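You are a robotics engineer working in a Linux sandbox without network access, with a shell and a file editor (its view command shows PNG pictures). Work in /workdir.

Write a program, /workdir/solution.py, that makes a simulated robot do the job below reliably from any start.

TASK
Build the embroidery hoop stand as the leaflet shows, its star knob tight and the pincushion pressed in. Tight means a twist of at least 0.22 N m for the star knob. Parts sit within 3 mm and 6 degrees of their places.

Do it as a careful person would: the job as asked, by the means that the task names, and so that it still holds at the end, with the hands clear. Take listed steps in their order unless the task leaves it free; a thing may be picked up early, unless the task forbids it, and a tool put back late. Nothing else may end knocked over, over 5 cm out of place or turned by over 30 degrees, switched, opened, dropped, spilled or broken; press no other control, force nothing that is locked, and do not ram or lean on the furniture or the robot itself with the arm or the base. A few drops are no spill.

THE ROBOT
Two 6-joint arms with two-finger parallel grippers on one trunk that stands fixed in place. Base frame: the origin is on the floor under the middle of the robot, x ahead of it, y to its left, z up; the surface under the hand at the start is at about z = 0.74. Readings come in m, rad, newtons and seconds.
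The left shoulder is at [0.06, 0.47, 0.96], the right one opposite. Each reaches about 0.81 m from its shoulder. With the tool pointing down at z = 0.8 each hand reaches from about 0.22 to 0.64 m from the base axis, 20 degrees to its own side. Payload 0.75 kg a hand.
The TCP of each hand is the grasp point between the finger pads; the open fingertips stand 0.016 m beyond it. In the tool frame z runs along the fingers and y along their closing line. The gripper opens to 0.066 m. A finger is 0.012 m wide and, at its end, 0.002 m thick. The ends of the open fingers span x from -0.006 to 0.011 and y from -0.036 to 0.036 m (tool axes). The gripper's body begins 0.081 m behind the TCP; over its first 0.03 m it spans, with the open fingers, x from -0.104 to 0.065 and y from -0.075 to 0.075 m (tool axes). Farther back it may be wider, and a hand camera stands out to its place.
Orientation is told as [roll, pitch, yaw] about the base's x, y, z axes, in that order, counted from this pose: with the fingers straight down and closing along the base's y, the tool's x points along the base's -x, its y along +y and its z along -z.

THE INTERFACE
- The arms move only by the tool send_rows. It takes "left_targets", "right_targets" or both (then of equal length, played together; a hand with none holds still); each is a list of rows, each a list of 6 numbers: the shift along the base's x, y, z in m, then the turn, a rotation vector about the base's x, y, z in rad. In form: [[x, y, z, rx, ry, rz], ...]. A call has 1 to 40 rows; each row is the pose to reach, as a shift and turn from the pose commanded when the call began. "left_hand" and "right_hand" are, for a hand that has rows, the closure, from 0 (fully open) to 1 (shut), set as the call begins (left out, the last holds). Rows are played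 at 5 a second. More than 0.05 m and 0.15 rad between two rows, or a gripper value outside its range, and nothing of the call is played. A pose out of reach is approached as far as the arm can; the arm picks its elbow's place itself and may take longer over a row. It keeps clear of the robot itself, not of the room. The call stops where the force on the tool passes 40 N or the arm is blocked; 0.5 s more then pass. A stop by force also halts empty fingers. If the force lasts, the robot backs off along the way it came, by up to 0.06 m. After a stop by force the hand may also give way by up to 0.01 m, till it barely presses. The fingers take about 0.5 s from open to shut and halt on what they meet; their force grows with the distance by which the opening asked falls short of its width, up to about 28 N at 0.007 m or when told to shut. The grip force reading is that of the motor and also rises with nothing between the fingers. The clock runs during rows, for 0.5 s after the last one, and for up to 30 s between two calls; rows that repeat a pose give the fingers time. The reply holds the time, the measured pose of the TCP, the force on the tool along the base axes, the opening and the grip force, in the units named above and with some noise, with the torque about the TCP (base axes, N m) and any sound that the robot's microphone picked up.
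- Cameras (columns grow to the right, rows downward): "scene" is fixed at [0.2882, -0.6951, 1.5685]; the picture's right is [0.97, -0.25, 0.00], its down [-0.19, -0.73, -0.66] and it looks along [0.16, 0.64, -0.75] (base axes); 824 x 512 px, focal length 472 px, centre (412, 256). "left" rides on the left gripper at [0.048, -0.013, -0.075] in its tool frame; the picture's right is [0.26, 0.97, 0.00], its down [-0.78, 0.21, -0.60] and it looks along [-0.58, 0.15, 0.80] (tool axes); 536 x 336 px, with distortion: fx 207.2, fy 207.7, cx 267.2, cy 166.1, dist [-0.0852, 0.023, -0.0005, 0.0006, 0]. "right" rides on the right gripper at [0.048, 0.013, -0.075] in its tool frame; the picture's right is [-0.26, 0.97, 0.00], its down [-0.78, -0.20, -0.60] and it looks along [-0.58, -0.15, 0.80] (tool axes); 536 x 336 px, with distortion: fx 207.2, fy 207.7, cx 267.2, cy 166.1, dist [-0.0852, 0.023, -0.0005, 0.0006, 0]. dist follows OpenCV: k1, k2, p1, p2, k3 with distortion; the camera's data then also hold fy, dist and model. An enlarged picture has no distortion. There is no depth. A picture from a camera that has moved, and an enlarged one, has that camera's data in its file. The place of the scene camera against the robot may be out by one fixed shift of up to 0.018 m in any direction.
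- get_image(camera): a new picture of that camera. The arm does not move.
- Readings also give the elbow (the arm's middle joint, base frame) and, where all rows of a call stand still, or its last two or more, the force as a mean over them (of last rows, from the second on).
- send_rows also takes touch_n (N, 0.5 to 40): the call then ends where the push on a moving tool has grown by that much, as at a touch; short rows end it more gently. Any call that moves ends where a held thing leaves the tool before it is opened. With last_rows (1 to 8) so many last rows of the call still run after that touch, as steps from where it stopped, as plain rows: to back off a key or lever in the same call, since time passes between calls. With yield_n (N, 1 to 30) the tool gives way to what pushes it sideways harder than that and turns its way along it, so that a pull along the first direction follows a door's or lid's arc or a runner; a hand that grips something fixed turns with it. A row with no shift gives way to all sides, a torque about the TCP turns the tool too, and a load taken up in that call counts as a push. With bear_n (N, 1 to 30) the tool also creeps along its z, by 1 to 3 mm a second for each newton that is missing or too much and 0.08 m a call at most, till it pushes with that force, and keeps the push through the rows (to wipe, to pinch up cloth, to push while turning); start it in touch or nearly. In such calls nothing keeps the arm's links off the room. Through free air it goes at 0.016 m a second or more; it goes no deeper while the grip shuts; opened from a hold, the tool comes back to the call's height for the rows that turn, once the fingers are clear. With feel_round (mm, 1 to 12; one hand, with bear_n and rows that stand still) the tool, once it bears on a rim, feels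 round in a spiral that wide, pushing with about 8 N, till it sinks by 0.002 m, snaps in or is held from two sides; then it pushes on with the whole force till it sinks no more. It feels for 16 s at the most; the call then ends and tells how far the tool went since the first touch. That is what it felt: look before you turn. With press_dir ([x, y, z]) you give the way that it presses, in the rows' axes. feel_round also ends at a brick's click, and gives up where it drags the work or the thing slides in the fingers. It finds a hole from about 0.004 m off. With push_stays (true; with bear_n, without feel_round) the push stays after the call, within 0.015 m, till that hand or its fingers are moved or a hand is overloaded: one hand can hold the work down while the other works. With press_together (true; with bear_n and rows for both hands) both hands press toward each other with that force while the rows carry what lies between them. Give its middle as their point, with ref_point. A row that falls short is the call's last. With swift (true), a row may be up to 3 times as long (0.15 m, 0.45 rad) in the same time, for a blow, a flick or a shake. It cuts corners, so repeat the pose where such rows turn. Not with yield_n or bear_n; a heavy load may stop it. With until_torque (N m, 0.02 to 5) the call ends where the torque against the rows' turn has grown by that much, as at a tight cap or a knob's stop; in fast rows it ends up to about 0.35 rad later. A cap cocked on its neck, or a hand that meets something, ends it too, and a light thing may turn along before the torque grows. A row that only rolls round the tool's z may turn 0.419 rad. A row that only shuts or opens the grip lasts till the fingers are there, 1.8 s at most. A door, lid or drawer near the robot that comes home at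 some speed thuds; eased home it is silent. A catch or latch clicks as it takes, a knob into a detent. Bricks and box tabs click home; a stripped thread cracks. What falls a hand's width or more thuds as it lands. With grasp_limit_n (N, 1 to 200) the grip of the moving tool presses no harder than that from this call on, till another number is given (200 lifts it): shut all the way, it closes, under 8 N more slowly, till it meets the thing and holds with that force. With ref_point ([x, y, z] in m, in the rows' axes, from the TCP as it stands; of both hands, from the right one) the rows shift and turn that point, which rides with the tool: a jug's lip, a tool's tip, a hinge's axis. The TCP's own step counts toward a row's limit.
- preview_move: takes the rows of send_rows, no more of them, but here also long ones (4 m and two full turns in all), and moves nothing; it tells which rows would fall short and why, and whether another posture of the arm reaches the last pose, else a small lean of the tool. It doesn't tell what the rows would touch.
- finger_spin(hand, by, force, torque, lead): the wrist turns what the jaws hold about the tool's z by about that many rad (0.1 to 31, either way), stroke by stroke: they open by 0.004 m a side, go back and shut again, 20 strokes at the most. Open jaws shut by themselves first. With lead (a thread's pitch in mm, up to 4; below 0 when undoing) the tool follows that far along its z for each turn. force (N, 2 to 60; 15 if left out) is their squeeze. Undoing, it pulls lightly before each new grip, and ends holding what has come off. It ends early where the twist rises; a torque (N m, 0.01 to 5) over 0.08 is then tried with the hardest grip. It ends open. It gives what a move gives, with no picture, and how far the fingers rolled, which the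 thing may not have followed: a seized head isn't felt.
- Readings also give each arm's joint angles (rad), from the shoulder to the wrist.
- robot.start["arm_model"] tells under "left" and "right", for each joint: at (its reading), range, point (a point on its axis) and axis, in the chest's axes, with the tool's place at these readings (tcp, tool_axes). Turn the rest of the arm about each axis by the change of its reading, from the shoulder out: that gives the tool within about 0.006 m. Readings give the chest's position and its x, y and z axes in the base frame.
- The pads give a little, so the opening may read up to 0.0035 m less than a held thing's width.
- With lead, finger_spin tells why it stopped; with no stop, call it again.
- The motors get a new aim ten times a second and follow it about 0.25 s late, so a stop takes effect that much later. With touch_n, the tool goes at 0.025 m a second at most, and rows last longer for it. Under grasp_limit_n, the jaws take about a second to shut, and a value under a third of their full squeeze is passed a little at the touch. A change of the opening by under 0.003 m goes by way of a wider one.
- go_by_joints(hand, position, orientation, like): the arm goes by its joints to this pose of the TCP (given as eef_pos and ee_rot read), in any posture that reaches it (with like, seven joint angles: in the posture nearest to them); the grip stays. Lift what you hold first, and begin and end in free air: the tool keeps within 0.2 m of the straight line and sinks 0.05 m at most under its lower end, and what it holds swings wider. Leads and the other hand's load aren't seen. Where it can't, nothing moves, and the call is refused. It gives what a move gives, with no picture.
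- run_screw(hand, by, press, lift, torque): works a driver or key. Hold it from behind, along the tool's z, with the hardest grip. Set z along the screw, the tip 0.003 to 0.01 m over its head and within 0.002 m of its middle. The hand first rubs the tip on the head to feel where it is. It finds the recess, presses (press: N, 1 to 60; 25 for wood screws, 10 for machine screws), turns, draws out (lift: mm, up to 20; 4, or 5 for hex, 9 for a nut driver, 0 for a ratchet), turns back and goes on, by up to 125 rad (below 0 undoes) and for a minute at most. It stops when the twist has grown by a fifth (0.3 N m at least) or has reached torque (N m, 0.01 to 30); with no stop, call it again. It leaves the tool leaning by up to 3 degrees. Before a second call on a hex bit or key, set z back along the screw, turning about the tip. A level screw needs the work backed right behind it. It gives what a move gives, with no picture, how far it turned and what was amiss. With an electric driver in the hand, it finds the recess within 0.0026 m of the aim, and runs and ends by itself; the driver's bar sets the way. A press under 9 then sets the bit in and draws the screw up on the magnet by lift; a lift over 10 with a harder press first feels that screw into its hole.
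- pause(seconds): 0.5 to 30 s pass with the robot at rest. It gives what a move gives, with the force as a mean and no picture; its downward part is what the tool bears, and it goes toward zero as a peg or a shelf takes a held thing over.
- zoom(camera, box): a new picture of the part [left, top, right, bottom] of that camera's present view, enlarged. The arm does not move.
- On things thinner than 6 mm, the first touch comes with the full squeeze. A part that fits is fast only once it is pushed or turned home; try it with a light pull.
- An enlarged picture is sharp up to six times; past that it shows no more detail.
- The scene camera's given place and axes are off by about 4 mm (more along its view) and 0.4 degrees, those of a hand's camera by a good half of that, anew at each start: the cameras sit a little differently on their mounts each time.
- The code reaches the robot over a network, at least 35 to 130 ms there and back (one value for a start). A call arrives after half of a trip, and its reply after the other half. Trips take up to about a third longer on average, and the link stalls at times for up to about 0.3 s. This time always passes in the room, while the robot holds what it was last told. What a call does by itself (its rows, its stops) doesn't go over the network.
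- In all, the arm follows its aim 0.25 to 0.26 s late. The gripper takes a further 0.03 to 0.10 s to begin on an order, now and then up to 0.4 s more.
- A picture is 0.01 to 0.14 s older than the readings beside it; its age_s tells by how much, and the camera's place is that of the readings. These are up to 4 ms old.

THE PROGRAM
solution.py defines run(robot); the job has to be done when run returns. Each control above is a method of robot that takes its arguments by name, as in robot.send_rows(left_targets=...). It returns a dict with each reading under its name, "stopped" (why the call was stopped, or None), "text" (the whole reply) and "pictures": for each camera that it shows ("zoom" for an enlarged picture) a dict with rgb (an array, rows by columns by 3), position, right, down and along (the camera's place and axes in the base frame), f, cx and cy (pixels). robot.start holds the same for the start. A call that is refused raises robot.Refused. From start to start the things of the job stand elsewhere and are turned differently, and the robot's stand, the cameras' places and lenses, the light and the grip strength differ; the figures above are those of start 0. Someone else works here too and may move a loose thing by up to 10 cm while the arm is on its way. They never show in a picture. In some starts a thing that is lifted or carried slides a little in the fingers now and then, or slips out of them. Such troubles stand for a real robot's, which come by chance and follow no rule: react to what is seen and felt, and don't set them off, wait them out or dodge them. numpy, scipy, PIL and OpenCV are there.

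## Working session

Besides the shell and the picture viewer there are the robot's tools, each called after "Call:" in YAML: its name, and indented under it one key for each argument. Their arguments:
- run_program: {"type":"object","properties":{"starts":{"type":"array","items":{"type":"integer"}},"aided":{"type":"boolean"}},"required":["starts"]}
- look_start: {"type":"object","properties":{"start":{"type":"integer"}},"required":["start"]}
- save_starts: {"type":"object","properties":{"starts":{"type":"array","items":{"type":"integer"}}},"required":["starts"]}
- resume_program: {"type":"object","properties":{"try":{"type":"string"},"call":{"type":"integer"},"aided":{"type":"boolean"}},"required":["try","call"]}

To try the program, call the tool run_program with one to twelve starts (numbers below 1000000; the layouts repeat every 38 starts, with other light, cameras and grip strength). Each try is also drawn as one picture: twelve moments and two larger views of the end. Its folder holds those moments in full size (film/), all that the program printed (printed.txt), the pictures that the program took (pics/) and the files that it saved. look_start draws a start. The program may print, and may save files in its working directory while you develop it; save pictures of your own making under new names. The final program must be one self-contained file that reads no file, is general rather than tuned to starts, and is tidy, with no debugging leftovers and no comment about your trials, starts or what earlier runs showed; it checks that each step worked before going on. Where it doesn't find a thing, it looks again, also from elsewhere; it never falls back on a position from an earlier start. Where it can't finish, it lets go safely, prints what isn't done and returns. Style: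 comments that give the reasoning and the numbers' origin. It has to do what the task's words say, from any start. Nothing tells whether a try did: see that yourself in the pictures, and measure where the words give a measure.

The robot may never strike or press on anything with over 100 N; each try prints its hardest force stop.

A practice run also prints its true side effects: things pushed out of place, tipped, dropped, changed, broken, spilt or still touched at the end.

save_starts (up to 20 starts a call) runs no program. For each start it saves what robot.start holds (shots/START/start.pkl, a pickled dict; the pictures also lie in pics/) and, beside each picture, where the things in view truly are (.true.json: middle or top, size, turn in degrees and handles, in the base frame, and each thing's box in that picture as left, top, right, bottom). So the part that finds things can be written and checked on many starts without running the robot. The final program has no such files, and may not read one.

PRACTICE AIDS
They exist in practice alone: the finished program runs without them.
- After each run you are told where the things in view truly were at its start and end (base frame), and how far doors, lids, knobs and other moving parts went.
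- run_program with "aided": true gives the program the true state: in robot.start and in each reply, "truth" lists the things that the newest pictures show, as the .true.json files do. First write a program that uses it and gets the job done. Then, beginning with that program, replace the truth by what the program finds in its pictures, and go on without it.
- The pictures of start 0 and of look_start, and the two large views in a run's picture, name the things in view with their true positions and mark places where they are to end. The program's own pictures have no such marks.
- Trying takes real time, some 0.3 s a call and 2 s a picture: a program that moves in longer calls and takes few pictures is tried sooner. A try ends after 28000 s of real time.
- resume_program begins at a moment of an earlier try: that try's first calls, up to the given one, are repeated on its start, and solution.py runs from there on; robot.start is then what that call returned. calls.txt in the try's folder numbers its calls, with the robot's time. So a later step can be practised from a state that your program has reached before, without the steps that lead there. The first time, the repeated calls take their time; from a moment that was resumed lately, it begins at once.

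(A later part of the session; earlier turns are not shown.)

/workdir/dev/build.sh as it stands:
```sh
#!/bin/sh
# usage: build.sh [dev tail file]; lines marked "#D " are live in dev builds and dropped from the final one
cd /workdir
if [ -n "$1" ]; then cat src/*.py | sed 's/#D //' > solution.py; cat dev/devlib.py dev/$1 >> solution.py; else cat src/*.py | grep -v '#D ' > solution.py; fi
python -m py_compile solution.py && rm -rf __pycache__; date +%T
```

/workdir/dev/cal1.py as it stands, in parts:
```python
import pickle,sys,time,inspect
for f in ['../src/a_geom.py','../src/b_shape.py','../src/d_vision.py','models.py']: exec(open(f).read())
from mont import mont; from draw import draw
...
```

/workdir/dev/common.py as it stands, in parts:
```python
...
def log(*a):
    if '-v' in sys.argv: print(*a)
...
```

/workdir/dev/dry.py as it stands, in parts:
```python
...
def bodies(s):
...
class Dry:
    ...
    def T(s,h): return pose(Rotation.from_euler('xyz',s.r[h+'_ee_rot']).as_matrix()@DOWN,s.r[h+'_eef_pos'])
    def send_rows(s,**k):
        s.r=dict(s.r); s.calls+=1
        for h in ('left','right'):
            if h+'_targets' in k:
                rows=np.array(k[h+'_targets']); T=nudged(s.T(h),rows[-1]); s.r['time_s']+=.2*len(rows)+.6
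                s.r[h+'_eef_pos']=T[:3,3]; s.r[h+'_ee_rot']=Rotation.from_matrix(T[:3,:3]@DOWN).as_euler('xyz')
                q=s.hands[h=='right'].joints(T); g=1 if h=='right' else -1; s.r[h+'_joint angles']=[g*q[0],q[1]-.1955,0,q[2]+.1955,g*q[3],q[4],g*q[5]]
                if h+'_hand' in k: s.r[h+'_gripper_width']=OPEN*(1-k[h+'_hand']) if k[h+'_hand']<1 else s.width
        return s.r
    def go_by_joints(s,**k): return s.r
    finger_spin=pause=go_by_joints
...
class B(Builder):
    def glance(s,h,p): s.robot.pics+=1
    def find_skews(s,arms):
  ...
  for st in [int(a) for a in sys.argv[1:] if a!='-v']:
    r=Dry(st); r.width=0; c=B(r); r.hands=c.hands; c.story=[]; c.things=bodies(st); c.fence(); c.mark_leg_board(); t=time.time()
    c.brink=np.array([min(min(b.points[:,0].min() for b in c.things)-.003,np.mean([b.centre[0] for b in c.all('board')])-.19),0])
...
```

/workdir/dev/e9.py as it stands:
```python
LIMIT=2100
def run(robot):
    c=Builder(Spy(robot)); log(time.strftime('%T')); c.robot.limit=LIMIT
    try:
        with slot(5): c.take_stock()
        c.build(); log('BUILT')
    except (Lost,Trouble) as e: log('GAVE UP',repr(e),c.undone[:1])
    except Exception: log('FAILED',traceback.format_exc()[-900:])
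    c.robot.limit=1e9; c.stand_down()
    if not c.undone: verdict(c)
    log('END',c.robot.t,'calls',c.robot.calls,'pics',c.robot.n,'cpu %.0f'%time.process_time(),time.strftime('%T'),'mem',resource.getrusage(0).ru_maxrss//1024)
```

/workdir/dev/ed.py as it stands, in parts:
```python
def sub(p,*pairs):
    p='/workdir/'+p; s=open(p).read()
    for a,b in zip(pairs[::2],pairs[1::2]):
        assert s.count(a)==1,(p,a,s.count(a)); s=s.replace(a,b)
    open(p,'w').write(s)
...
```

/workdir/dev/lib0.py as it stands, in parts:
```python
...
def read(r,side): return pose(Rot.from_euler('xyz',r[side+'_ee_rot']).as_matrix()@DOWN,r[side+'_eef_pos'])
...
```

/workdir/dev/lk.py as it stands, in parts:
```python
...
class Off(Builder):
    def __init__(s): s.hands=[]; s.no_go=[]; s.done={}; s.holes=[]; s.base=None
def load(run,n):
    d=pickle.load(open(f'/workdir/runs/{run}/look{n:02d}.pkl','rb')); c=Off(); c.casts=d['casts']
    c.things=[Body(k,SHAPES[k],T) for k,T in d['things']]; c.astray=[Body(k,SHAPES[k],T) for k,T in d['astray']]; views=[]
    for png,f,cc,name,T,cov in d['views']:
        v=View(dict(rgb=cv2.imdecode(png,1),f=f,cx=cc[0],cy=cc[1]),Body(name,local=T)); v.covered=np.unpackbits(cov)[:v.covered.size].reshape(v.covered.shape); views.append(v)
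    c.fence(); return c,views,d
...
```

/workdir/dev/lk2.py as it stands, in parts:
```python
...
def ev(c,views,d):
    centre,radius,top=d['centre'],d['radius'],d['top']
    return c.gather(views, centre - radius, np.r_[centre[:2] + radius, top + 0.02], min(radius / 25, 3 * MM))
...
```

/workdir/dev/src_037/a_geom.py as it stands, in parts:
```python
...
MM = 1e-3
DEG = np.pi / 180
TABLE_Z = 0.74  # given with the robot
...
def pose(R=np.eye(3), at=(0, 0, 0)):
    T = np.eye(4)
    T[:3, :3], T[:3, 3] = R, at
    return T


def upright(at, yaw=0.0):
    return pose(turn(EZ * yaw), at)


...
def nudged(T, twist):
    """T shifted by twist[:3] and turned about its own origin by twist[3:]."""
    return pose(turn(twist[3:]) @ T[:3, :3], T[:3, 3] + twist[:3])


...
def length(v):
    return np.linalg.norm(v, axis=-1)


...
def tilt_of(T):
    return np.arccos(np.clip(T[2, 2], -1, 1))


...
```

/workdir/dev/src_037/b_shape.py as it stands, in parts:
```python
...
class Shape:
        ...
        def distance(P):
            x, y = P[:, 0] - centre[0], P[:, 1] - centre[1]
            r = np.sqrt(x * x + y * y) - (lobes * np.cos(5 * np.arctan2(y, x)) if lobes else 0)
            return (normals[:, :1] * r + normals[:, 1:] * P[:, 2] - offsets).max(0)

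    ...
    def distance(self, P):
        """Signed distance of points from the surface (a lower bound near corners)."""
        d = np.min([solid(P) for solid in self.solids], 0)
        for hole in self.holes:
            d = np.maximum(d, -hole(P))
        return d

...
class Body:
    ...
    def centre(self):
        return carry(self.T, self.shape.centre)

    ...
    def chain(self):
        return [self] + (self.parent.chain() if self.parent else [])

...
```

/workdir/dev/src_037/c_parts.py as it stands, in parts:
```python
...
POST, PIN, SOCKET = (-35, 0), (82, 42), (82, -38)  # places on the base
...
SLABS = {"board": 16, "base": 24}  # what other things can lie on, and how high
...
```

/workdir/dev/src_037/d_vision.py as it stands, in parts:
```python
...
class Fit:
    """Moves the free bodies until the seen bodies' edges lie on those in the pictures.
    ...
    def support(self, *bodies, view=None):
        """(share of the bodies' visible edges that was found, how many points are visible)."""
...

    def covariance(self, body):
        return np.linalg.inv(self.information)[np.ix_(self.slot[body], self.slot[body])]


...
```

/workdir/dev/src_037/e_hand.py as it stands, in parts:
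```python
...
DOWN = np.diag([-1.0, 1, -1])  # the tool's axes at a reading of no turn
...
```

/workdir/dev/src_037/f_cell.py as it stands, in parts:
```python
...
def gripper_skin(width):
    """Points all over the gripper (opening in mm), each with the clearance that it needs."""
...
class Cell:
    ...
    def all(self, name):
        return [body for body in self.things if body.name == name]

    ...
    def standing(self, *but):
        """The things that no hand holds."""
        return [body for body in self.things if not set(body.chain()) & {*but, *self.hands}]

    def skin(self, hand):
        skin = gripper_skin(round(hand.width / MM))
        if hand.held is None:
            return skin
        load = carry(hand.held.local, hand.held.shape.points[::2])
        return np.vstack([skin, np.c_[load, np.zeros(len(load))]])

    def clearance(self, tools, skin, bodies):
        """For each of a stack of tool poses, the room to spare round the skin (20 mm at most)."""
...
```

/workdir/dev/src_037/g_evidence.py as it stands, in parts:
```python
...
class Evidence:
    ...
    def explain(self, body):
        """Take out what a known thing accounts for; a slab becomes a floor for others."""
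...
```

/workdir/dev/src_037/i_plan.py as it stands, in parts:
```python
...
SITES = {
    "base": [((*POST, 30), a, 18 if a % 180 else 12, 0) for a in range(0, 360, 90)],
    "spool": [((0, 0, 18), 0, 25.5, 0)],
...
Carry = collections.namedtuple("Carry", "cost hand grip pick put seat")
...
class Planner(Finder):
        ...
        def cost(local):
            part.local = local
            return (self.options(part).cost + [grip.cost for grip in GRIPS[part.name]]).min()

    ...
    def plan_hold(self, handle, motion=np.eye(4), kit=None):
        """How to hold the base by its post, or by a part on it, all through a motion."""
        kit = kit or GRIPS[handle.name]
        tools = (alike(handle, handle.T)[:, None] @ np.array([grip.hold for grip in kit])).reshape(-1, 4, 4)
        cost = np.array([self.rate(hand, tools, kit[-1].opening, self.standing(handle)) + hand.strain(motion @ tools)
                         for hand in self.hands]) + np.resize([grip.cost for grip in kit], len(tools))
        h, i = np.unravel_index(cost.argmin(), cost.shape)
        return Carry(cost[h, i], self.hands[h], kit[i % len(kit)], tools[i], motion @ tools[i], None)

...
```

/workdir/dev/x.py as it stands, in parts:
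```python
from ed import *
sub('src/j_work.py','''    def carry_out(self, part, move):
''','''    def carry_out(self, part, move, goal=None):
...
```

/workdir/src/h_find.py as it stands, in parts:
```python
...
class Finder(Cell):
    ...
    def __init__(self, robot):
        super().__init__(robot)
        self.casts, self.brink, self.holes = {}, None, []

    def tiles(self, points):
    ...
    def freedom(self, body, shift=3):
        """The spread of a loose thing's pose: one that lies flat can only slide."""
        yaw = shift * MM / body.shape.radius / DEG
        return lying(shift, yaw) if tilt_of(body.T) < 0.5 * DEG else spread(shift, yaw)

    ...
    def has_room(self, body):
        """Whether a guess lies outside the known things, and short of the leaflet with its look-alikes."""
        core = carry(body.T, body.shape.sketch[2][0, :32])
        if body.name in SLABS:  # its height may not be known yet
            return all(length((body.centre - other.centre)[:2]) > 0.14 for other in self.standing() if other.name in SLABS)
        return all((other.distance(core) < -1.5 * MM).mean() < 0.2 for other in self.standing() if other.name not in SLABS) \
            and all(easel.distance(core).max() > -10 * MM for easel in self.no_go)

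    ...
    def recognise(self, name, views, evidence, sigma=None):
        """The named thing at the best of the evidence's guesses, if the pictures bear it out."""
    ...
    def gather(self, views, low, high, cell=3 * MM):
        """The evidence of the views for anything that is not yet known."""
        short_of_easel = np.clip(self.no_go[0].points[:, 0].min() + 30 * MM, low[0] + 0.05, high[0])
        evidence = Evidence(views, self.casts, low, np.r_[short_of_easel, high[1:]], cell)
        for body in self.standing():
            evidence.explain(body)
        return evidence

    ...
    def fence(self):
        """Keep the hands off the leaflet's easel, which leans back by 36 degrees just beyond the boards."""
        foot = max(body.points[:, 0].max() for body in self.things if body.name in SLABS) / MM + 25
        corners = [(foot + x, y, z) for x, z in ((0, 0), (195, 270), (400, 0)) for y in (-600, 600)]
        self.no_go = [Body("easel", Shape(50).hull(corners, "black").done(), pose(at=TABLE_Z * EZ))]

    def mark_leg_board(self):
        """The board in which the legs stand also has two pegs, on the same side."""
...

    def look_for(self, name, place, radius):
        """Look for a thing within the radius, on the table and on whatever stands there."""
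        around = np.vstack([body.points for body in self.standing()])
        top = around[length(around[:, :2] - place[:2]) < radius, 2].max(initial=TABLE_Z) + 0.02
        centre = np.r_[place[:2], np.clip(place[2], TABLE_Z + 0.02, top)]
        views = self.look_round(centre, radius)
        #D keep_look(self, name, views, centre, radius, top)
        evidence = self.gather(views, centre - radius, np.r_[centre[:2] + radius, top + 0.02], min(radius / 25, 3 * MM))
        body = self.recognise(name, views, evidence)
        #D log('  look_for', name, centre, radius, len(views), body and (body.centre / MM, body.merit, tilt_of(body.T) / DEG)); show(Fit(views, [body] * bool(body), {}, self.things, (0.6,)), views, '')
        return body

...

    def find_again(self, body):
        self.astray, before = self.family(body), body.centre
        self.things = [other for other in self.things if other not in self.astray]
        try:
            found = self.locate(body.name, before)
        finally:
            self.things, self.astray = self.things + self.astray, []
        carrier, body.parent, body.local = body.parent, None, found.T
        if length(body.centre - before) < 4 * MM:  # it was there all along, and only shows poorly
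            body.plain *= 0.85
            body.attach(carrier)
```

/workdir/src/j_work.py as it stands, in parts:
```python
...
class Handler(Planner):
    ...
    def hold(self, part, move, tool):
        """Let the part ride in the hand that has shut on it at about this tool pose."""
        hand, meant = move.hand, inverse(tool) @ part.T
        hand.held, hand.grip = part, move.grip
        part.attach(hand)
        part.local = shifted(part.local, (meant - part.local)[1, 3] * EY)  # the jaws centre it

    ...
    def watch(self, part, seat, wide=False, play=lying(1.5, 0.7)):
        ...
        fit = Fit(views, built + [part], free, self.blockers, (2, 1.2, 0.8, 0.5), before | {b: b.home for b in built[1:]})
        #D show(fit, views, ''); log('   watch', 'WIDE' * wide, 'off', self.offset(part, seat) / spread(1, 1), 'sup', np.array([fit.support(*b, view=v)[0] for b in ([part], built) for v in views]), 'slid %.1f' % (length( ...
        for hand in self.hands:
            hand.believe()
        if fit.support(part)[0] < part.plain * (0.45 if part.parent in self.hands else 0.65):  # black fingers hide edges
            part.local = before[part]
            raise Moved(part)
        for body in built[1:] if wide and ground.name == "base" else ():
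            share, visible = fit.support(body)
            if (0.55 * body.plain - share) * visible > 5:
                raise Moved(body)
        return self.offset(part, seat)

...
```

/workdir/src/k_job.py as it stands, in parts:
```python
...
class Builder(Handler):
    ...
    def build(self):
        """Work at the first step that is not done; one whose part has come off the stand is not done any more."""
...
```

```bash
cd /workdir/dev; sed -n 8,22p ../src/c_parts.py; python - <<'E'
import re
s=open('dry.py').read()
s=s.replace("""                rows=np.array(k[h+'_targets']);""","""                s.monitor(h,np.array(k[h+'_targets']))
                rows=np.array(k[h+'_targets']);""")
s=s.replace("""    def go_by_joints(s,**k): return s.r""","""    def monitor(s,h,rows):
        c=s.c; hand=s.hands[h=='right']; skin=gripper_skin(round(hand.width/MM)); skin=skin[skin[:,2]<-20*MM]*[1,1,1,0]
        tools=np.array([nudged(s.T(h),r) for r in rows]); st=[b for b in c.standing() if not(c.dragging and c.base in b.chain())]
        if c.clearance(tools,skin,st).min()<1*MM:
            r,n=min((c.clearance(tools,skin,[b]).min(),b.name) for b in st); m='HIT %s %.0f%s'%(n,r/MM,' dragging'*c.dragging)
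            if m not in c.story: c.story.append(m)
    def go_by_joints(s,**k): return s.r""")
s=s.replace("""    def glance(s,h,p)""","""    dragging=False
    def drag(s,g):
        s.dragging=True; super().drag(g); s.dragging=False
    def plan_hold(s,*a):
        m=super().plan_hold(*a)
        if s.dragging: s.story.append('DRAG %s%.0f %.1f'%(m.hand.name[0],tilt_of(m.grip.hold@pose(DOWN))/DEG,m.cost))
        return m
    def glance(s,h,p)""")
s=s.replace("r.hands=c.hands;","r.hands=c.hands; r.c=c;")
open('dry.py','w').write(s)
E
cat > dry.sh <<'E'
cd /workdir/dev; export OMP_NUM_THREADS=1; echo ${@:-$(seq 0 19)} | xargs -n 2 -P 2 python dry.py 2>&1 | sort -n | sed -E 's/, [a-z ]+\*? [LR][0-9]+\/[0-7]\b//g; s/calls [0-9]+ pics [0-9]+//; s/, spin [0-9.]*//g; s/(slide [^,]*, )+/\1/g'
E
time sh dry.sh $(seq 0 19) 90
```

```text
TENONS = {"leg": 11, "pincushion": 10}  # what can stand in a hole, and how deep
HOMES = {"leg": [(x, -60) for x in (-90, -30, 30, 90)], "pincushion": [(0, 55)]}  # those holes, in the legs' board
PEGS = [(-30, -120), (90, -120)]  # spare pegs on that board


def base_shape():
    return (Shape(3).box((-115, 115), (-75, 75), (2.6, 24), "wood")  # the slab stands on low feet
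            .box((-44, -26), (-6, 6), (24, 71.2), "steel")
            .box((-43, -27), (-5, 5), (71.2, 73), "steel")
            .rod(3.85, 73, 91.2, "steel", at=POST, bevel=(0, 1))
            .rod(2.7, 24, 54, "brass", at=PIN, bevel=(0, 1))
            .rod(6.5, 12, 24, None, at=SOCKET).done())


def cross_arm_shape(paint, notch, web, slot):
                                                                                                          ~~~~~~~~~~~^^^^^^^^^^^^^^^^^^^
                                                                                                          ~~~~~~~~~~~^^^^^^^^^^^^^^^^^^^
                                                                                                          ~~~~~~~~~~~^^^^^^^^^^^^^^^^^^^
                                                                                                          ~~~~~~~~~~~^^^^^^^^^^^^^^^^^^^
                                                                                                          ~~~~~~~~~~~^^^^^^^^^^^^^^^^^^^
                                                                                                          ~~~~~~~~~~~^^^^^^^^^^^^^^^^^^^
                                                                                                          ~~~~~~~~~~~^^^^^^^^^^^^^^^^^^^
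                                                                                                          ~~~~~~~~~~~^^^^^^^^^^^^^^^^^^^
                                                                                                          ~~~~~~~~~~~^^^^^^^^^^^^^^^^^^^
                                                                                                          ~~~~~~~~~~~^^^^^^^^^^^^^^^^^^^
                                                                                                          ~~~~~~~~~~~^^^^^^^^^^^^^^^^^^^
         ~~~~~~~^^
         ~~~~~~~^^
         ~~~~~~~^^
         ~~~~~~~^^
         ~~~~~~~^^
         ~~~~~~~^^
         ~~~~~~~^^
         ~~~~~~~^^
         ~~~~~~~^^
         ~~~~~~~^^
         ~~~~~~~^^
    if not s.attempts['clamp in place']: p.local=p.local@upright(0,8*DEG); s.story.append('clamp L0/%.0f'%s.plan_hold(p,kit=CLAMP_GRIPS).cost)
    if not s.attempts['clamp in place']: p.local=p.local@upright(0,8*DEG); s.story.append('clamp L0/%.0f'%s.plan_hold(p,kit=CLAMP_GRIPS).cost)
    if not s.attempts['clamp in place']: p.local=p.local@upright(0,8*DEG); s.story.append('clamp L0/%.0f'%s.plan_hold(p,kit=CLAMP_GRIPS).cost)
    if not s.attempts['clamp in place']: p.local=p.local@upright(0,8*DEG); s.story.append('clamp L0/%.0f'%s.plan_hold(p,kit=CLAMP_GRIPS).cost)
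    if not s.attempts['clamp in place']: p.local=p.local@upright(0,8*DEG); s.story.append('clamp L0/%.0f'%s.plan_hold(p,kit=CLAMP_GRIPS).cost)
    if not s.attempts['clamp in place']: p.local=p.local@upright(0,8*DEG); s.story.append('clamp L0/%.0f'%s.plan_hold(p,kit=CLAMP_GRIPS).cost)
    if not s.attempts['clamp in place']: p.local=p.local@upright(0,8*DEG); s.story.append('clamp L0/%.0f'%s.plan_hold(p,kit=CLAMP_GRIPS).cost)
    if not s.attempts['clamp in place']: p.local=p.local@upright(0,8*DEG); s.story.append('clamp L0/%.0f'%s.plan_hold(p,kit=CLAMP_GRIPS).cost)
    if not s.attempts['clamp in place']: p.local=p.local@upright(0,8*DEG); s.story.append('clamp L0/%.0f'%s.plan_hold(p,kit=CLAMP_GRIPS).cost)
    if not s.attempts['clamp in place']: p.local=p.local@upright(0,8*DEG); s.story.append('clamp L0/%.0f'%s.plan_hold(p,kit=CLAMP_GRIPS).cost)
    if not s.attempts['clamp in place']: p.local=p.local@upright(0,8*DEG); s.story.append('clamp L0/%.0f'%s.plan_hold(p,kit=CLAMP_GRIPS).cost)
    self.turn_clamp(self.the("outer hoop"))
    self.turn_clamp(self.the("outer hoop"))
    self.turn_clamp(self.the("outer hoop"))
    self.turn_clamp(self.the("outer hoop"))
    self.turn_clamp(self.the("outer hoop"))
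    self.turn_clamp(self.the("outer hoop"))
    self.turn_clamp(self.the("outer hoop"))
    self.turn_clamp(self.the("outer hoop"))
    self.turn_clamp(self.the("outer hoop"))
    self.turn_clamp(self.the("outer hoop"))
    self.turn_clamp(self.the("outer hoop"))
    self.work_at(step)
    self.work_at(step)
    self.work_at(step)
    self.work_at(step)
    self.work_at(step)
    self.work_at(step)
    self.work_at(step)
    self.work_at(step)
    self.work_at(step)
    self.work_at(step)
    self.work_at(step)
    try: c.build()
    try: c.build()
    try: c.build()
    try: c.build()
    try: c.build()
    try: c.build()
    try: c.build()
    try: c.build()
    try: c.build()
    try: c.build()
    try: c.build()
    ~~~~~~~~~~~~^^^^^^
    ~~~~~~~~~~~~^^^^^^
    ~~~~~~~~~~~~^^^^^^
    ~~~~~~~~~~~~^^^^^^
    ~~~~~~~~~~~~^^^^^^
    ~~~~~~~~~~~~^^^^^^
    ~~~~~~~~~~~~^^^^^^
    ~~~~~~~~~~~~^^^^^^
    ~~~~~~~~~~~~^^^^^^
    ~~~~~~~~~~~~^^^^^^
    ~~~~~~~~~~~~^^^^^^
    ~~~~~~~~~~~~~~~^^^^^^^^^^^^^^^^^^^^^^^^
    ~~~~~~~~~~~~~~~^^^^^^^^^^^^^^^^^^^^^^^^
    ~~~~~~~~~~~~~~~^^^^^^^^^^^^^^^^^^^^^^^^
    ~~~~~~~~~~~~~~~^^^^^^^^^^^^^^^^^^^^^^^^
    ~~~~~~~~~~~~~~~^^^^^^^^^^^^^^^^^^^^^^^^
    ~~~~~~~~~~~~~~~^^^^^^^^^^^^^^^^^^^^^^^^
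    ~~~~~~~~~~~~~~~^^^^^^^^^^^^^^^^^^^^^^^^
    ~~~~~~~~~~~~~~~^^^^^^^^^^^^^^^^^^^^^^^^
    ~~~~~~~~~~~~~~~^^^^^^^^^^^^^^^^^^^^^^^^
    ~~~~~~~~~~~~~~~^^^^^^^^^^^^^^^^^^^^^^^^
    ~~~~~~~~~~~~~~~^^^^^^^^^^^^^^^^^^^^^^^^
  File "/workdir/dev/dry.py", line 63, in turn_clamp
  File "/workdir/dev/dry.py", line 63, in turn_clamp
  File "/workdir/dev/dry.py", line 63, in turn_clamp
  File "/workdir/dev/dry.py", line 63, in turn_clamp
  File "/workdir/dev/dry.py", line 63, in turn_clamp
  File "/workdir/dev/dry.py", line 63, in turn_clamp
  File "/workdir/dev/dry.py", line 63, in turn_clamp
  File "/workdir/dev/dry.py", line 63, in turn_clamp
  File "/workdir/dev/dry.py", line 63, in turn_clamp
  File "/workdir/dev/dry.py", line 63, in turn_clamp
  File "/workdir/dev/dry.py", line 63, in turn_clamp
  File "/workdir/dev/dry.py", line 79, in <module>
  File "/workdir/dev/dry.py", line 79, in <module>
  File "/workdir/dev/dry.py", line 79, in <module>
  File "/workdir/dev/dry.py", line 79, in <module>
  File "/workdir/dev/dry.py", line 79, in <module>
  File "/workdir/dev/dry.py", line 79, in <module>
  File "/workdir/dev/dry.py", line 79, in <module>
  File "/workdir/dev/dry.py", line 79, in <module>
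  File "/workdir/dev/dry.py", line 79, in <module>
  File "/workdir/dev/dry.py", line 79, in <module>
  File "/workdir/dev/dry.py", line 79, in <module>
  File "/workdir/src/k_job.py", line 296, in work_at
  File "/workdir/src/k_job.py", line 296, in work_at
  File "/workdir/src/k_job.py", line 296, in work_at
  File "/workdir/src/k_job.py", line 296, in work_at
  File "/workdir/src/k_job.py", line 296, in work_at
  File "/workdir/src/k_job.py", line 296, in work_at
  File "/workdir/src/k_job.py", line 296, in work_at
  File "/workdir/src/k_job.py", line 296, in work_at
  File "/workdir/src/k_job.py", line 296, in work_at
  File "/workdir/src/k_job.py", line 296, in work_at
  File "/workdir/src/k_job.py", line 296, in work_at
  File "/workdir/src/k_job.py", line 316, in build
  File "/workdir/src/k_job.py", line 316, in build
  File "/workdir/src/k_job.py", line 316, in build
  File "/workdir/src/k_job.py", line 316, in build
  File "/workdir/src/k_job.py", line 316, in build
  File "/workdir/src/k_job.py", line 316, in build
  File "/workdir/src/k_job.py", line 316, in build
  File "/workdir/src/k_job.py", line 316, in build
  File "/workdir/src/k_job.py", line 316, in build
  File "/workdir/src/k_job.py", line 316, in build
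  File "/workdir/src/k_job.py", line 316, in build
Traceback (most recent call last):
Traceback (most recent call last):
Traceback (most recent call last):
Traceback (most recent call last):
Traceback (most recent call last):
Traceback (most recent call last):
Traceback (most recent call last):
Traceback (most recent call last):
Traceback (most recent call last):
Traceback (most recent call last):
Traceback (most recent call last):
TypeError: B.plan_hold() got an unexpected keyword argument 'kit'
TypeError: B.plan_hold() got an unexpected keyword argument 'kit'
TypeError: B.plan_hold() got an unexpected keyword argument 'kit'
TypeError: B.plan_hold() got an unexpected keyword argument 'kit'
TypeError: B.plan_hold() got an unexpected keyword argument 'kit'
TypeError: B.plan_hold() got an unexpected keyword argument 'kit'
TypeError: B.plan_hold() got an unexpected keyword argument 'kit'
TypeError: B.plan_hold() got an unexpected keyword argument 'kit'
TypeError: B.plan_hold() got an unexpected keyword argument 'kit'
TypeError: B.plan_hold() got an unexpected keyword argument 'kit'
TypeError: B.plan_hold() got an unexpected keyword argument 'kit'
real	1m49.152s
user	3m3.059s
sys	0m9.234s
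```

```bash
cd /workdir/dev; sed -i 's/def plan_hold(s,\*a):/def plan_hold(s,*a,**k):/; s/super().plan_hold(\*a)/super().plan_hold(*a,**k)/' dry.py; sed -i 's/sort -n |/sort -n | uniq |/' dry.sh; sh dry.sh $(seq 0 19) 90 | cut -c1-260 | head -40
```

```text
0 t=753  cpu 15: slide [-0.07  0.01  0.49] [0.54 0.66], DRAG l20 0.5, HIT pincushion -2
1 t=771  cpu 17: slide [-0.12  0.01 -0.  ] [0.58 0.55], DRAG r20 0.7, pale a L80/inf, SHOVE l0 [-10.  -5.   0.]
2 t=778  cpu 14: slide [-0.13 -0.02  0.49] [0.65 0.56], DRAG r30 1.6
3 t=788  cpu 13: slide [-0.15 -0.    0.  ] [0.53 0.59], DRAG l20 1.0, pincus L50/10
4 t=704  cpu 10: slide [-0.09 -0.01  0.  ] [0.68 0.56], DRAG r30 1.2, HIT pincushion -1
5 t=750  cpu 10: slide [-0.12  0.02  0.  ] [0.55 0.61], DRAG l30 1.1
6 t=792  cpu 13: slide [-0.04  0.01  0.24] [0.56 0.67], DRAG l20 0.5, HIT pincushion -3
7 t=781  cpu 16: slide [-0.07 -0.01  0.  ] [0.56 0.64], DRAG l20 0.5, HIT pincushion -2
8 t=762  cpu 12: slide [ 0.  0. -0.] [0.54 0.68]
9 t=735  cpu 11: slide [-0.11 -0.03  0.24] [0.66 0.56], DRAG r30 1.3, HIT leg -7 dragging, HIT pincushion -2
10 t=695  cpu 11: slide [-0.09  0.01 -0.49] [0.56 0.61], DRAG l30 1.0
11 t=856  cpu 17: slide [-0.1   0.01 -0.49] [0.55 0.79], DRAG l20 0.6, HIT pincushion -2
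12 t=748  cpu 13: slide [-0.08 -0.02 -0.  ] [0.55 0.57], DRAG l10 0.1, knob R80/14
13 t=695  cpu 10: slide [-0.08 -0.02  0.  ] [0.56 0.61], DRAG l10 0.2, HIT pincushion -1
14 t=839  cpu 33: slide [-0.13  0.06 -0.24] [0.56 0.66], DRAG l50 4.6, HIT dark arm -3 dragging
15 t=801  cpu 22: slide [-0.09 -0.    0.  ] [0.55 0.64], DRAG l20 0.5, HIT pincushion 1
16 t=778  cpu 18: slide [-0.09  0.02  0.  ] [0.56 0.61], DRAG l30 1.0
17 t=737  cpu 11: slide [-0.04  0.    0.24] [0.56 0.63], DRAG l10 0.4, HIT pincushion 0
18 t=721  cpu 12: slide [-0.01 -0.04 -0.  ] [0.65 0.56], DRAG r20 0.5
19 t=713  cpu 12: slide [-0.08 -0.    0.  ] [0.56 0.59], DRAG l20 0.5
90 t=854  cpu 36: slide [-0.13  0.06 -0.24] [0.56 0.66], DRAG l50 4.6, HIT dark arm -3 dragging
```

```bash
cd /workdir/dev; cat > /tmp/e3.py <<'E'
from ed import *
sub('src/i_plan.py','''    "base": [((*POST, 30), a, 18 if a % 180 else 12, 0) for a in range(0, 360, 90)],''',
'''    "base": [((*POST, z), a, 18 if a % 180 else 12, z > 30) for a in range(0, 360, 90) for z in (30, 50)],''',
'''        h, i = np.unravel_index(cost.argmin(), cost.shape)
        return Carry(cost[h, i], self.hands[h], kit[i % len(kit)]''',
'''        skin, bystanders = gripper_skin(round(kit[-1].opening / MM)), self.standing(handle.chain()[-1])
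        for i in np.flatnonzero(cost.min(0) < np.inf):  # a leaning gripper's body sweeps low over the table
            room = self.clearance(np.linspace(tools[i], motion @ tools[i], 12), skin, bystanders).min()
            cost[:, i] += max(5 - room / MM, 0)
        h, i = np.unravel_index(cost.argmin(), cost.shape)
        return Carry(cost[h, i], self.hands[h], kit[i % len(kit)]''')
sub('src/d_vision.py','''    def covariance(self, body):''','''    def belies(self, body):
        """Whether enough of the body should be in view to tell that it is not there."""
        share, visible = self.support(body)
        return (0.55 * body.plain - share) * visible > 5

    def covariance(self, body):''')
sub('src/j_work.py','''            share, visible = fit.support(body)
            if (0.55 * body.plain - share) * visible > 5:
''','''            if fit.belies(body):
''')
sub('src/h_find.py','''        self.casts, self.brink, self.holes = {}, None, []
''','''        self.casts, self.brink, self.holes = {}, np.zeros(2), []
        self.pushed = []  # things that were seen to have left their places while another one was looked for
''',
'''        """Whether a guess lies outside the known things, and short of the leaflet with its look-alikes."""''',
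'''        """Whether a guess lies outside the known things, between the table's edge and the leaflet with its look-alikes."""''',
'''        return all((other.distance(core) < -1.5 * MM).mean() < 0.2 for other in self.standing() if other.name not in SLABS) \\
            and all(easel.distance(core).max() > -10 * MM for easel in self.no_go)
''','''        others = [other for other in self.standing(*self.pushed) if other.name not in SLABS]
        return (all((other.distance(core) < -1.5 * MM).mean() < 0.2 for other in others)
                and all(easel.distance(core).max() > -10 * MM for easel in self.no_go)
                and body.centre[0] > self.brink @ [1, body.centre[1]] - 40 * MM)
''',
'''        for body in self.standing():
            evidence.explain(body)''','''        for body in self.standing(*self.pushed):
            evidence.explain(body)''',
'''    def look_for(self, name, place, radius):''','''    def note_pushed(self, views, centre, radius):
        """A thing may have pushed its neighbours along, and now lie where they are thought to be."""
        loose = [body for body in self.things if body.parent is None and body.name not in SLABS]
        near = [body for body in loose if length(body.centre - centre) < radius + body.shape.radius]
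        fit = Fit(views, near, {body: self.freedom(body, 1.5) for body in near}, self.things, (2.5, 1.2, 0.6))
        self.pushed = [body for body in loose if body in self.pushed or fit.belies(body)]
        #D self.pushed and log('  pushed', *[b.name for b in self.pushed])

    def look_for(self, name, place, radius):''',
'''        evidence = self.gather(views, centre - radius,''','''        self.note_pushed(views, centre, radius)
        evidence = self.gather(views, centre - radius,''',
'''    def find_again(self, body):
''','''    def relocate(self, body):
''')
open('/workdir/src/h_find.py','a').write('')
s=open('/workdir/src/h_find.py').read()
s=s.rstrip('\n')+'''

    def find_again(self, body):
        self.relocate(body)
        for other in self.pushed:
            self.relocate(other)
'''+s[len(s.rstrip('\n'))+1:]
open('/workdir/src/h_find.py','w').write(s)
E
PYTHONPATH=. python /tmp/e3.py; tail -22 ../src/h_find.py; sed -i 's/s.holes=\[\]; s.base=None/s.holes=[]; s.base=None; s.pushed=[]; s.brink=np.array([.3,0])/' lk.py; cat > /tmp/t.py <<'E'
from lk2 import *
for n in (4,5,6,8,11,19):
    c,views,d=load('040_start90',n); c.note_pushed(views,d['centre'],d['radius']); b=c.recognise(d['name'],views,ev(c,views,d))
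    print(n,[x.name for x in c.pushed],b and ((b.centre/MM).round(),round(b.merit,2)),flush=True)
E
export OMP_NUM_THREADS=1; PYTHONPATH=. python /tmp/t.py 2>&1 | grep -v guess | tail -12 & python dry.py 9 14 2>&1 | tail -5 | cut -c1-700; wait
```

```text
            raise Lost(f"the {name} is nowhere to be seen")
        body = max(finds, key=lambda find: find.merit)
        self.settle(body)
        return body

    def relocate(self, body):
        self.astray, before = self.family(body), body.centre
        self.things = [other for other in self.things if other not in self.astray]
        try:
            found = self.locate(body.name, before)
        finally:
            self.things, self.astray = self.things + self.astray, []
        carrier, body.parent, body.local = body.parent, None, found.T
        if length(body.centre - before) < 4 * MM:  # it was there all along, and only shows poorly
            body.plain *= 0.85
            body.attach(carrier)

    def find_again(self, body):
        self.relocate(body)
        for other in self.pushed:
            self.relocate(other)

  File "/tmp/t.py", line 1, in <module>
    from lk2 import *
  File "/workdir/dev/lk2.py", line 2, in <module>
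    from lk import *
  File "/workdir/dev/lk.py", line 2, in <module>
    from common import *
  File "/workdir/dev/common.py", line 2, in <module>
    for f in sorted(glob.glob('/workdir/src/*.py')): exec(compile(open(f).read().replace('#D ',''),f,'exec'))
                                                     ~~~~^^^^^^^^^^^^^^^^^^^^^^^^^^^^^^^^^^^^^^^^^^^^^^^^^^^^
  File "/workdir/src/a_geom.py", line 6, in <module>
    import cv2
ModuleNotFoundError: No module named 'cv2'
9 t=738 calls 275 pics 145 cpu 14: slide [-0.11 -0.03  0.24] [0.66 0.56], pincus L20/1, slide [-0.11 -0.03  0.24] [0.66 0.56], DRAG r30 1.5, spool R0/0, HIT pincushion -2, column R10/0, dark a L40/3, pale a L30/2, washer R10/1, knob R10/1, spin 0.2, spin 0.2, spin 0.2, leg R20/0, leg R20/0, leg R0/0, leg R0/0, inner  L30/1, outer  R0/0, clamp L0/0
14 t=852 calls 324 pics 150 cpu 35: slide [-0.13  0.06 -0.24] [0.56 0.66], column* L0/1, slide [-0.13  0.06 -0.24] [0.56 0.66], dark a* L0/1, slide [-0.13  0.06 -0.24] [0.56 0.66], pale a* L10/3, slide [-0.13  0.06 -0.24] [0.56 0.66], washer* L10/2, slide [-0.13  0.06 -0.24] [0.56 0.66], knob* R0/1, slide [-0.13  0.06 -0.24] [0.56 0.66], DRAG l50 4.6, spool R10/0, pincus R30/1, column L10/0, dark a L0/0, pale a L10/1, washer L10/1, knob L10/0, spin 0.3, spin 0.3, spin 0.3, leg R45/3, leg R40/2, leg R20/1, leg R20/0, inner  L0/0, outer  R20/1, clamp L0/0
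```

```bash
cd /workdir/dev; cp /tmp/t.py nb2.py; cat > nb3.py <<'E'
"""Dry run from the state in which the dark arm lies against the pale one."""
from dry import *
r=Dry(90); r.width=0; c=B(r); r.hands=c.hands; r.c=c; c.story=[]; c.things=bodies(90); c.fence(); c.mark_leg_board(); c.brink=np.array([.3,0])
for n,at,y in (('base',(.437,.079,TABLE_Z),-170),('dark arm',(.444,.275,.756),5),('pale arm',(.474,.31,.756),-175),('column',(.40,.40,.756),0),('washer',(.321,-.058,TABLE_Z),0)):
    c.all(n)[0].local=upright(np.array(at),y*DEG)
try: c.build()
except Lost as e: c.story.append('LOST '+str(e))
print(', '.join(c.story))
E
export OMP_NUM_THREADS=1; python nb2.py 2>&1 | grep -v guess | tail -12 & python nb3.py 2>&1 | tail -5 | cut -c1-700; wait
```

```text
slide [0. 0. 0.] [0.56 0.69], spool R10/0, pincus R30/1, HIT pincushion 1, column L10/0, dark a L80/inf, SHOVE l0 [  0. -25.   0.], dark a L0/0, pale a L10/1, washer L10/1, knob L20/1, spin 0.2, spin 0.2, spin 0.2, leg R50/4, leg R50/4, leg R30/1, leg R30/1, inner  L0/0, outer  R40/2, clamp L0/0
4 ['pale arm'] (array([454., 261., 763.]), np.float64(0.85))
5 ['pale arm'] (array([454., 261., 763.]), np.float64(0.86))
6 ['pale arm'] (array([454., 261., 763.]), np.float64(0.89))
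8 ['pale arm'] (array([455., 261., 763.]), np.float64(0.9))
11 ['pale arm'] (array([454., 261., 763.]), np.float64(0.89))
19 [] None
```

Call:
save_starts:
  starts: [20,21,22,23,24,25,26,27,28,29,30,31,32,33,34,35,36,37]

```text
shots/20: start.pkl, pics/000_scene.true.json, pics/000_right.true.json, pics/000_left.true.json
shots/21: start.pkl, pics/000_scene.true.json, pics/000_right.true.json, pics/000_left.true.json
shots/22: start.pkl, pics/000_scene.true.json, pics/000_right.true.json, pics/000_left.true.json
shots/23: start.pkl, pics/000_scene.true.json, pics/000_right.true.json, pics/000_left.true.json
shots/24: start.pkl, pics/000_scene.true.json, pics/000_right.true.json, pics/000_left.true.json
shots/25: start.pkl, pics/000_scene.true.json, pics/000_right.true.json, pics/000_left.true.json
shots/26: start.pkl, pics/000_scene.true.json, pics/000_right.true.json, pics/000_left.true.json
shots/27: start.pkl, pics/000_scene.true.json, pics/000_right.true.json, pics/000_left.true.json
shots/28: start.pkl, pics/000_scene.true.json, pics/000_right.true.json, pics/000_left.true.json
shots/29: start.pkl, pics/000_scene.true.json, pics/000_right.true.json, pics/000_left.true.json
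shots/30: start.pkl, pics/000_scene.true.json, pics/000_right.true.json, pics/000_left.true.json
shots/31: start.pkl, pics/000_scene.true.json, pics/000_right.true.json, pics/000_left.true.json
shots/32: start.pkl, pics/000_scene.true.json, pics/000_right.true.json, pics/000_left.true.json
shots/33: start.pkl, pics/000_scene.true.json, pics/000_right.true.json, pics/000_left.true.json
shots/34: start.pkl, pics/000_scene.true.json, pics/000_right.true.json, pics/000_left.true.json
shots/35: start.pkl, pics/000_scene.true.json, pics/000_right.true.json, pics/000_left.true.json
shots/36: start.pkl, pics/000_scene.true.json, pics/000_right.true.json, pics/000_left.true.json
shots/37: start.pkl, pics/000_scene.true.json, pics/000_right.true.json, pics/000_left.true.json
```

```bash
cd /workdir; cd dev; sh dry.sh $(seq 20 37) | sed 's/, HIT pincushion -\?[0-3]//' | cut -c1-260 | head -40
```

```text
20 t=766  cpu 11: slide [-0.05  0.03  0.  ] [0.56 0.62], DRAG l20 0.6
21 t=764  cpu 11: slide [-0.04  0.03  0.49] [0.56 0.69], DRAG l10 0.2, HIT spool -3, HIT base -3, HIT spool -4
22 t=769  cpu 14: slide [-0.12  0.01  0.  ] [0.6  0.56], DRAG r30 1.0
23 t=770  cpu 15: slide [-0.14  0.    0.24] [0.54 0.69], DRAG l20 0.6
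24 t=752  cpu 13: slide [0. 0. 0.] [0.56 0.67], HIT base -9, HIT base -6
25 t=738  cpu 15: slide [-0.12 -0.    0.  ] [0.52 0.62], DRAG l20 0.5, dark a L80/inf, SHOVE l40 [-100.   20.    0.]
26 t=777  cpu 14: slide [-0.09 -0.   -0.  ] [0.64 0.56], DRAG r20 1.0
27 t=746  cpu 15: slide [-0.13 -0.01  0.  ] [0.56 0.57], DRAG l30 1.1
28 t=734  cpu 12: slide [-0.06 -0.    0.  ] [0.54 0.64], DRAG l10 0.1
29 t=768  cpu 17: slide [-0.06 -0.02 -0.  ] [0.56 0.62], DRAG l10 0.1
30 t=752  cpu 13: slide [-0.13 -0.01 -0.24] [0.56 0.63], DRAG l30 1.5
31 t=721  cpu 12: slide [-0.12  0.    0.  ] [0.56 0.57], DRAG l20 0.5
32 t=738  cpu 11: slide [-0.1   0.02 -0.24] [0.57 0.59], DRAG r30 1.1
33 t=717  cpu 11: slide [-0.06 -0.01  0.  ] [0.55 0.63], DRAG l10 0.1
34 t=728  cpu 11: slide [-0.03 -0.    0.  ] [0.51 0.71], DRAG l0 0.0, HIT spool -1, HIT spool -0
35 t=754  cpu 16: slide [-0.12  0.05  0.  ] [0.56 0.58], DRAG r20 0.8
36 t=754  cpu 13: slide [-0.08  0.02 -0.  ] [0.56 0.68], DRAG l30 1.1, HIT pincushion -4
37 t=773  cpu 15: slide [-0.17 -0.04  0.24] [0.54 0.68], DRAG l30 1.0
```

```bash
cd /workdir/dev; sed -i "s/m='HIT %s %.0f%s'%(n,r\/MM,' dragging'\*c.dragging)/import traceback; m='HIT %s %.0f %s w%.0f %s'%(n,r\/MM,h,hand.width\/MM,'>'.join(f.name for f in traceback.extract_stack()[3:-3] if f.name!='carry_out'))/" dry.py; export OMP_NUM_THREADS=1; python dry.py 21 24 | cut -c1-1100 & python dry.py 34 36 | cut -c1-900; wait; sed -n '/def raised/,/def [a-z_]*(/p;/def rise/,/^$/p' ../src/e_hand.py
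```

```text
21 t=764 calls 284 pics 146 cpu 11: slide [-0.04  0.03  0.49] [0.56 0.69], DRAG l10 0.2, spool L20/0, pincus* R0/6, pincus L30/2, HIT spool -3 left w40 press_in>press_in>push, HIT base -3 left w40 press_in>press_in>push>drive, HIT spool -4 left w40 press_in>press_in>line>follow>drive, column L20/1, dark a L0/0, pale a L10/0, washer R40/3, knob R40/2, spin 0.2, spin 0.2, spin 0.2, leg L40/2, leg R50/4, leg R30/1, leg R30/1, inner  L0/0, outer  R30/2, clamp L0/1
24 t=752 calls 278 pics 144 cpu 12: slide [0. 0. 0.] [0.56 0.67], spool* R40/7, spool L30/1, pincus L40/5, HIT base -9 right w40 press_in>press_in>push, HIT base -9 right w40 press_in>press_in>push>drive, HIT base -6 right w40 press_in>press_in>line>follow>drive, column R30/1, dark a L0/0, pale a L10/1, washer L30/2, knob R30/2, spin 0.2, spin 0.2, spin 0.2, leg L45/3, leg R40/2, leg R30/1, leg R20/0, inner  L0/0, outer  R30/2, clamp L0/0
34 t=728 calls 277 pics 146 cpu 12: slide [-0.03 -0.    0.  ] [0.51 0.71], DRAG l0 0.0, spool L10/0, pincus* R20/5, pincus L20/1, HIT spool -1 left w40 press_in>press_in>push, HIT spool -1 left w40 press_in>press_in>push>drive, HIT spool -0 left w40 press_in>press_in>line>follow>drive, column L40/2, dark a L0/0, pale a L10/1, washer L40/3, knob R40/2, spin 0.0, spin 0.0, spin 0.0, leg L30/2, leg L45/3, leg R40/2, leg R30/1, inner  L0/0, outer  R40/2, clamp L0/0
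36 t=754 calls 284 pics 146 cpu 15: slide [-0.08  0.02 -0.  ] [0.56 0.68], DRAG l30 1.1, spool R20/1, pincus R10/0, HIT pincushion -4 right w40 press_in>press_in>push, HIT pincushion -4 right w40 press_in>press_in>push>drive, column L10/0, dark a L0/0, pale a L0/0, washer R40/3, knob R55/4, spin 0.2, spin 0.2, spin 0.2, leg R50/3, leg R50/3, leg R30/1, leg R30/1, inner  L0/0, outer * R0/6, outer  R30/2, clamp L0/0
    def raised(self, T, by):
        """Tool poses lifted by so much, and drawn in as far as the reach demands."""
        T = shifted(T, by * EZ)
        for _ in range(6):
            q = self.joints_for(T)
            excess = (UPPER_ARM + FOREARM) * (np.cos(q[..., 2] / 2) - np.cos(LOWEST[2] / 2))
            if excess.max() < 0.5 * MM:
                break
            T[..., :3, 3] -= heading(q[..., 0]) * np.maximum(excess, 0)[..., None]
        return T

    def viewing(self, target, bearing, tilt, distance):
    def rise(self, by, step=10 * MM, **options):
        self.line(self.raised(self.T, by), step, **options)
```

```bash
cd /workdir; sh dev/build.sh e9.py; python -c "import ast;ast.parse(open('solution.py').read())"; grep -n "out of dev time" -B2 dev/devlib.py dev/e9.py | cut -c1-200
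```

```text
11:05:13
dev/devlib.py-35-        if k not in ('send_rows','go_by_joints','finger_spin','pause','get_image'): return getattr(s.r,k)
dev/devlib.py-36-        def f(**a):
dev/devlib.py:37:            if s.t>s.limit: s.limit+=60; raise Lost('out of dev time')
```

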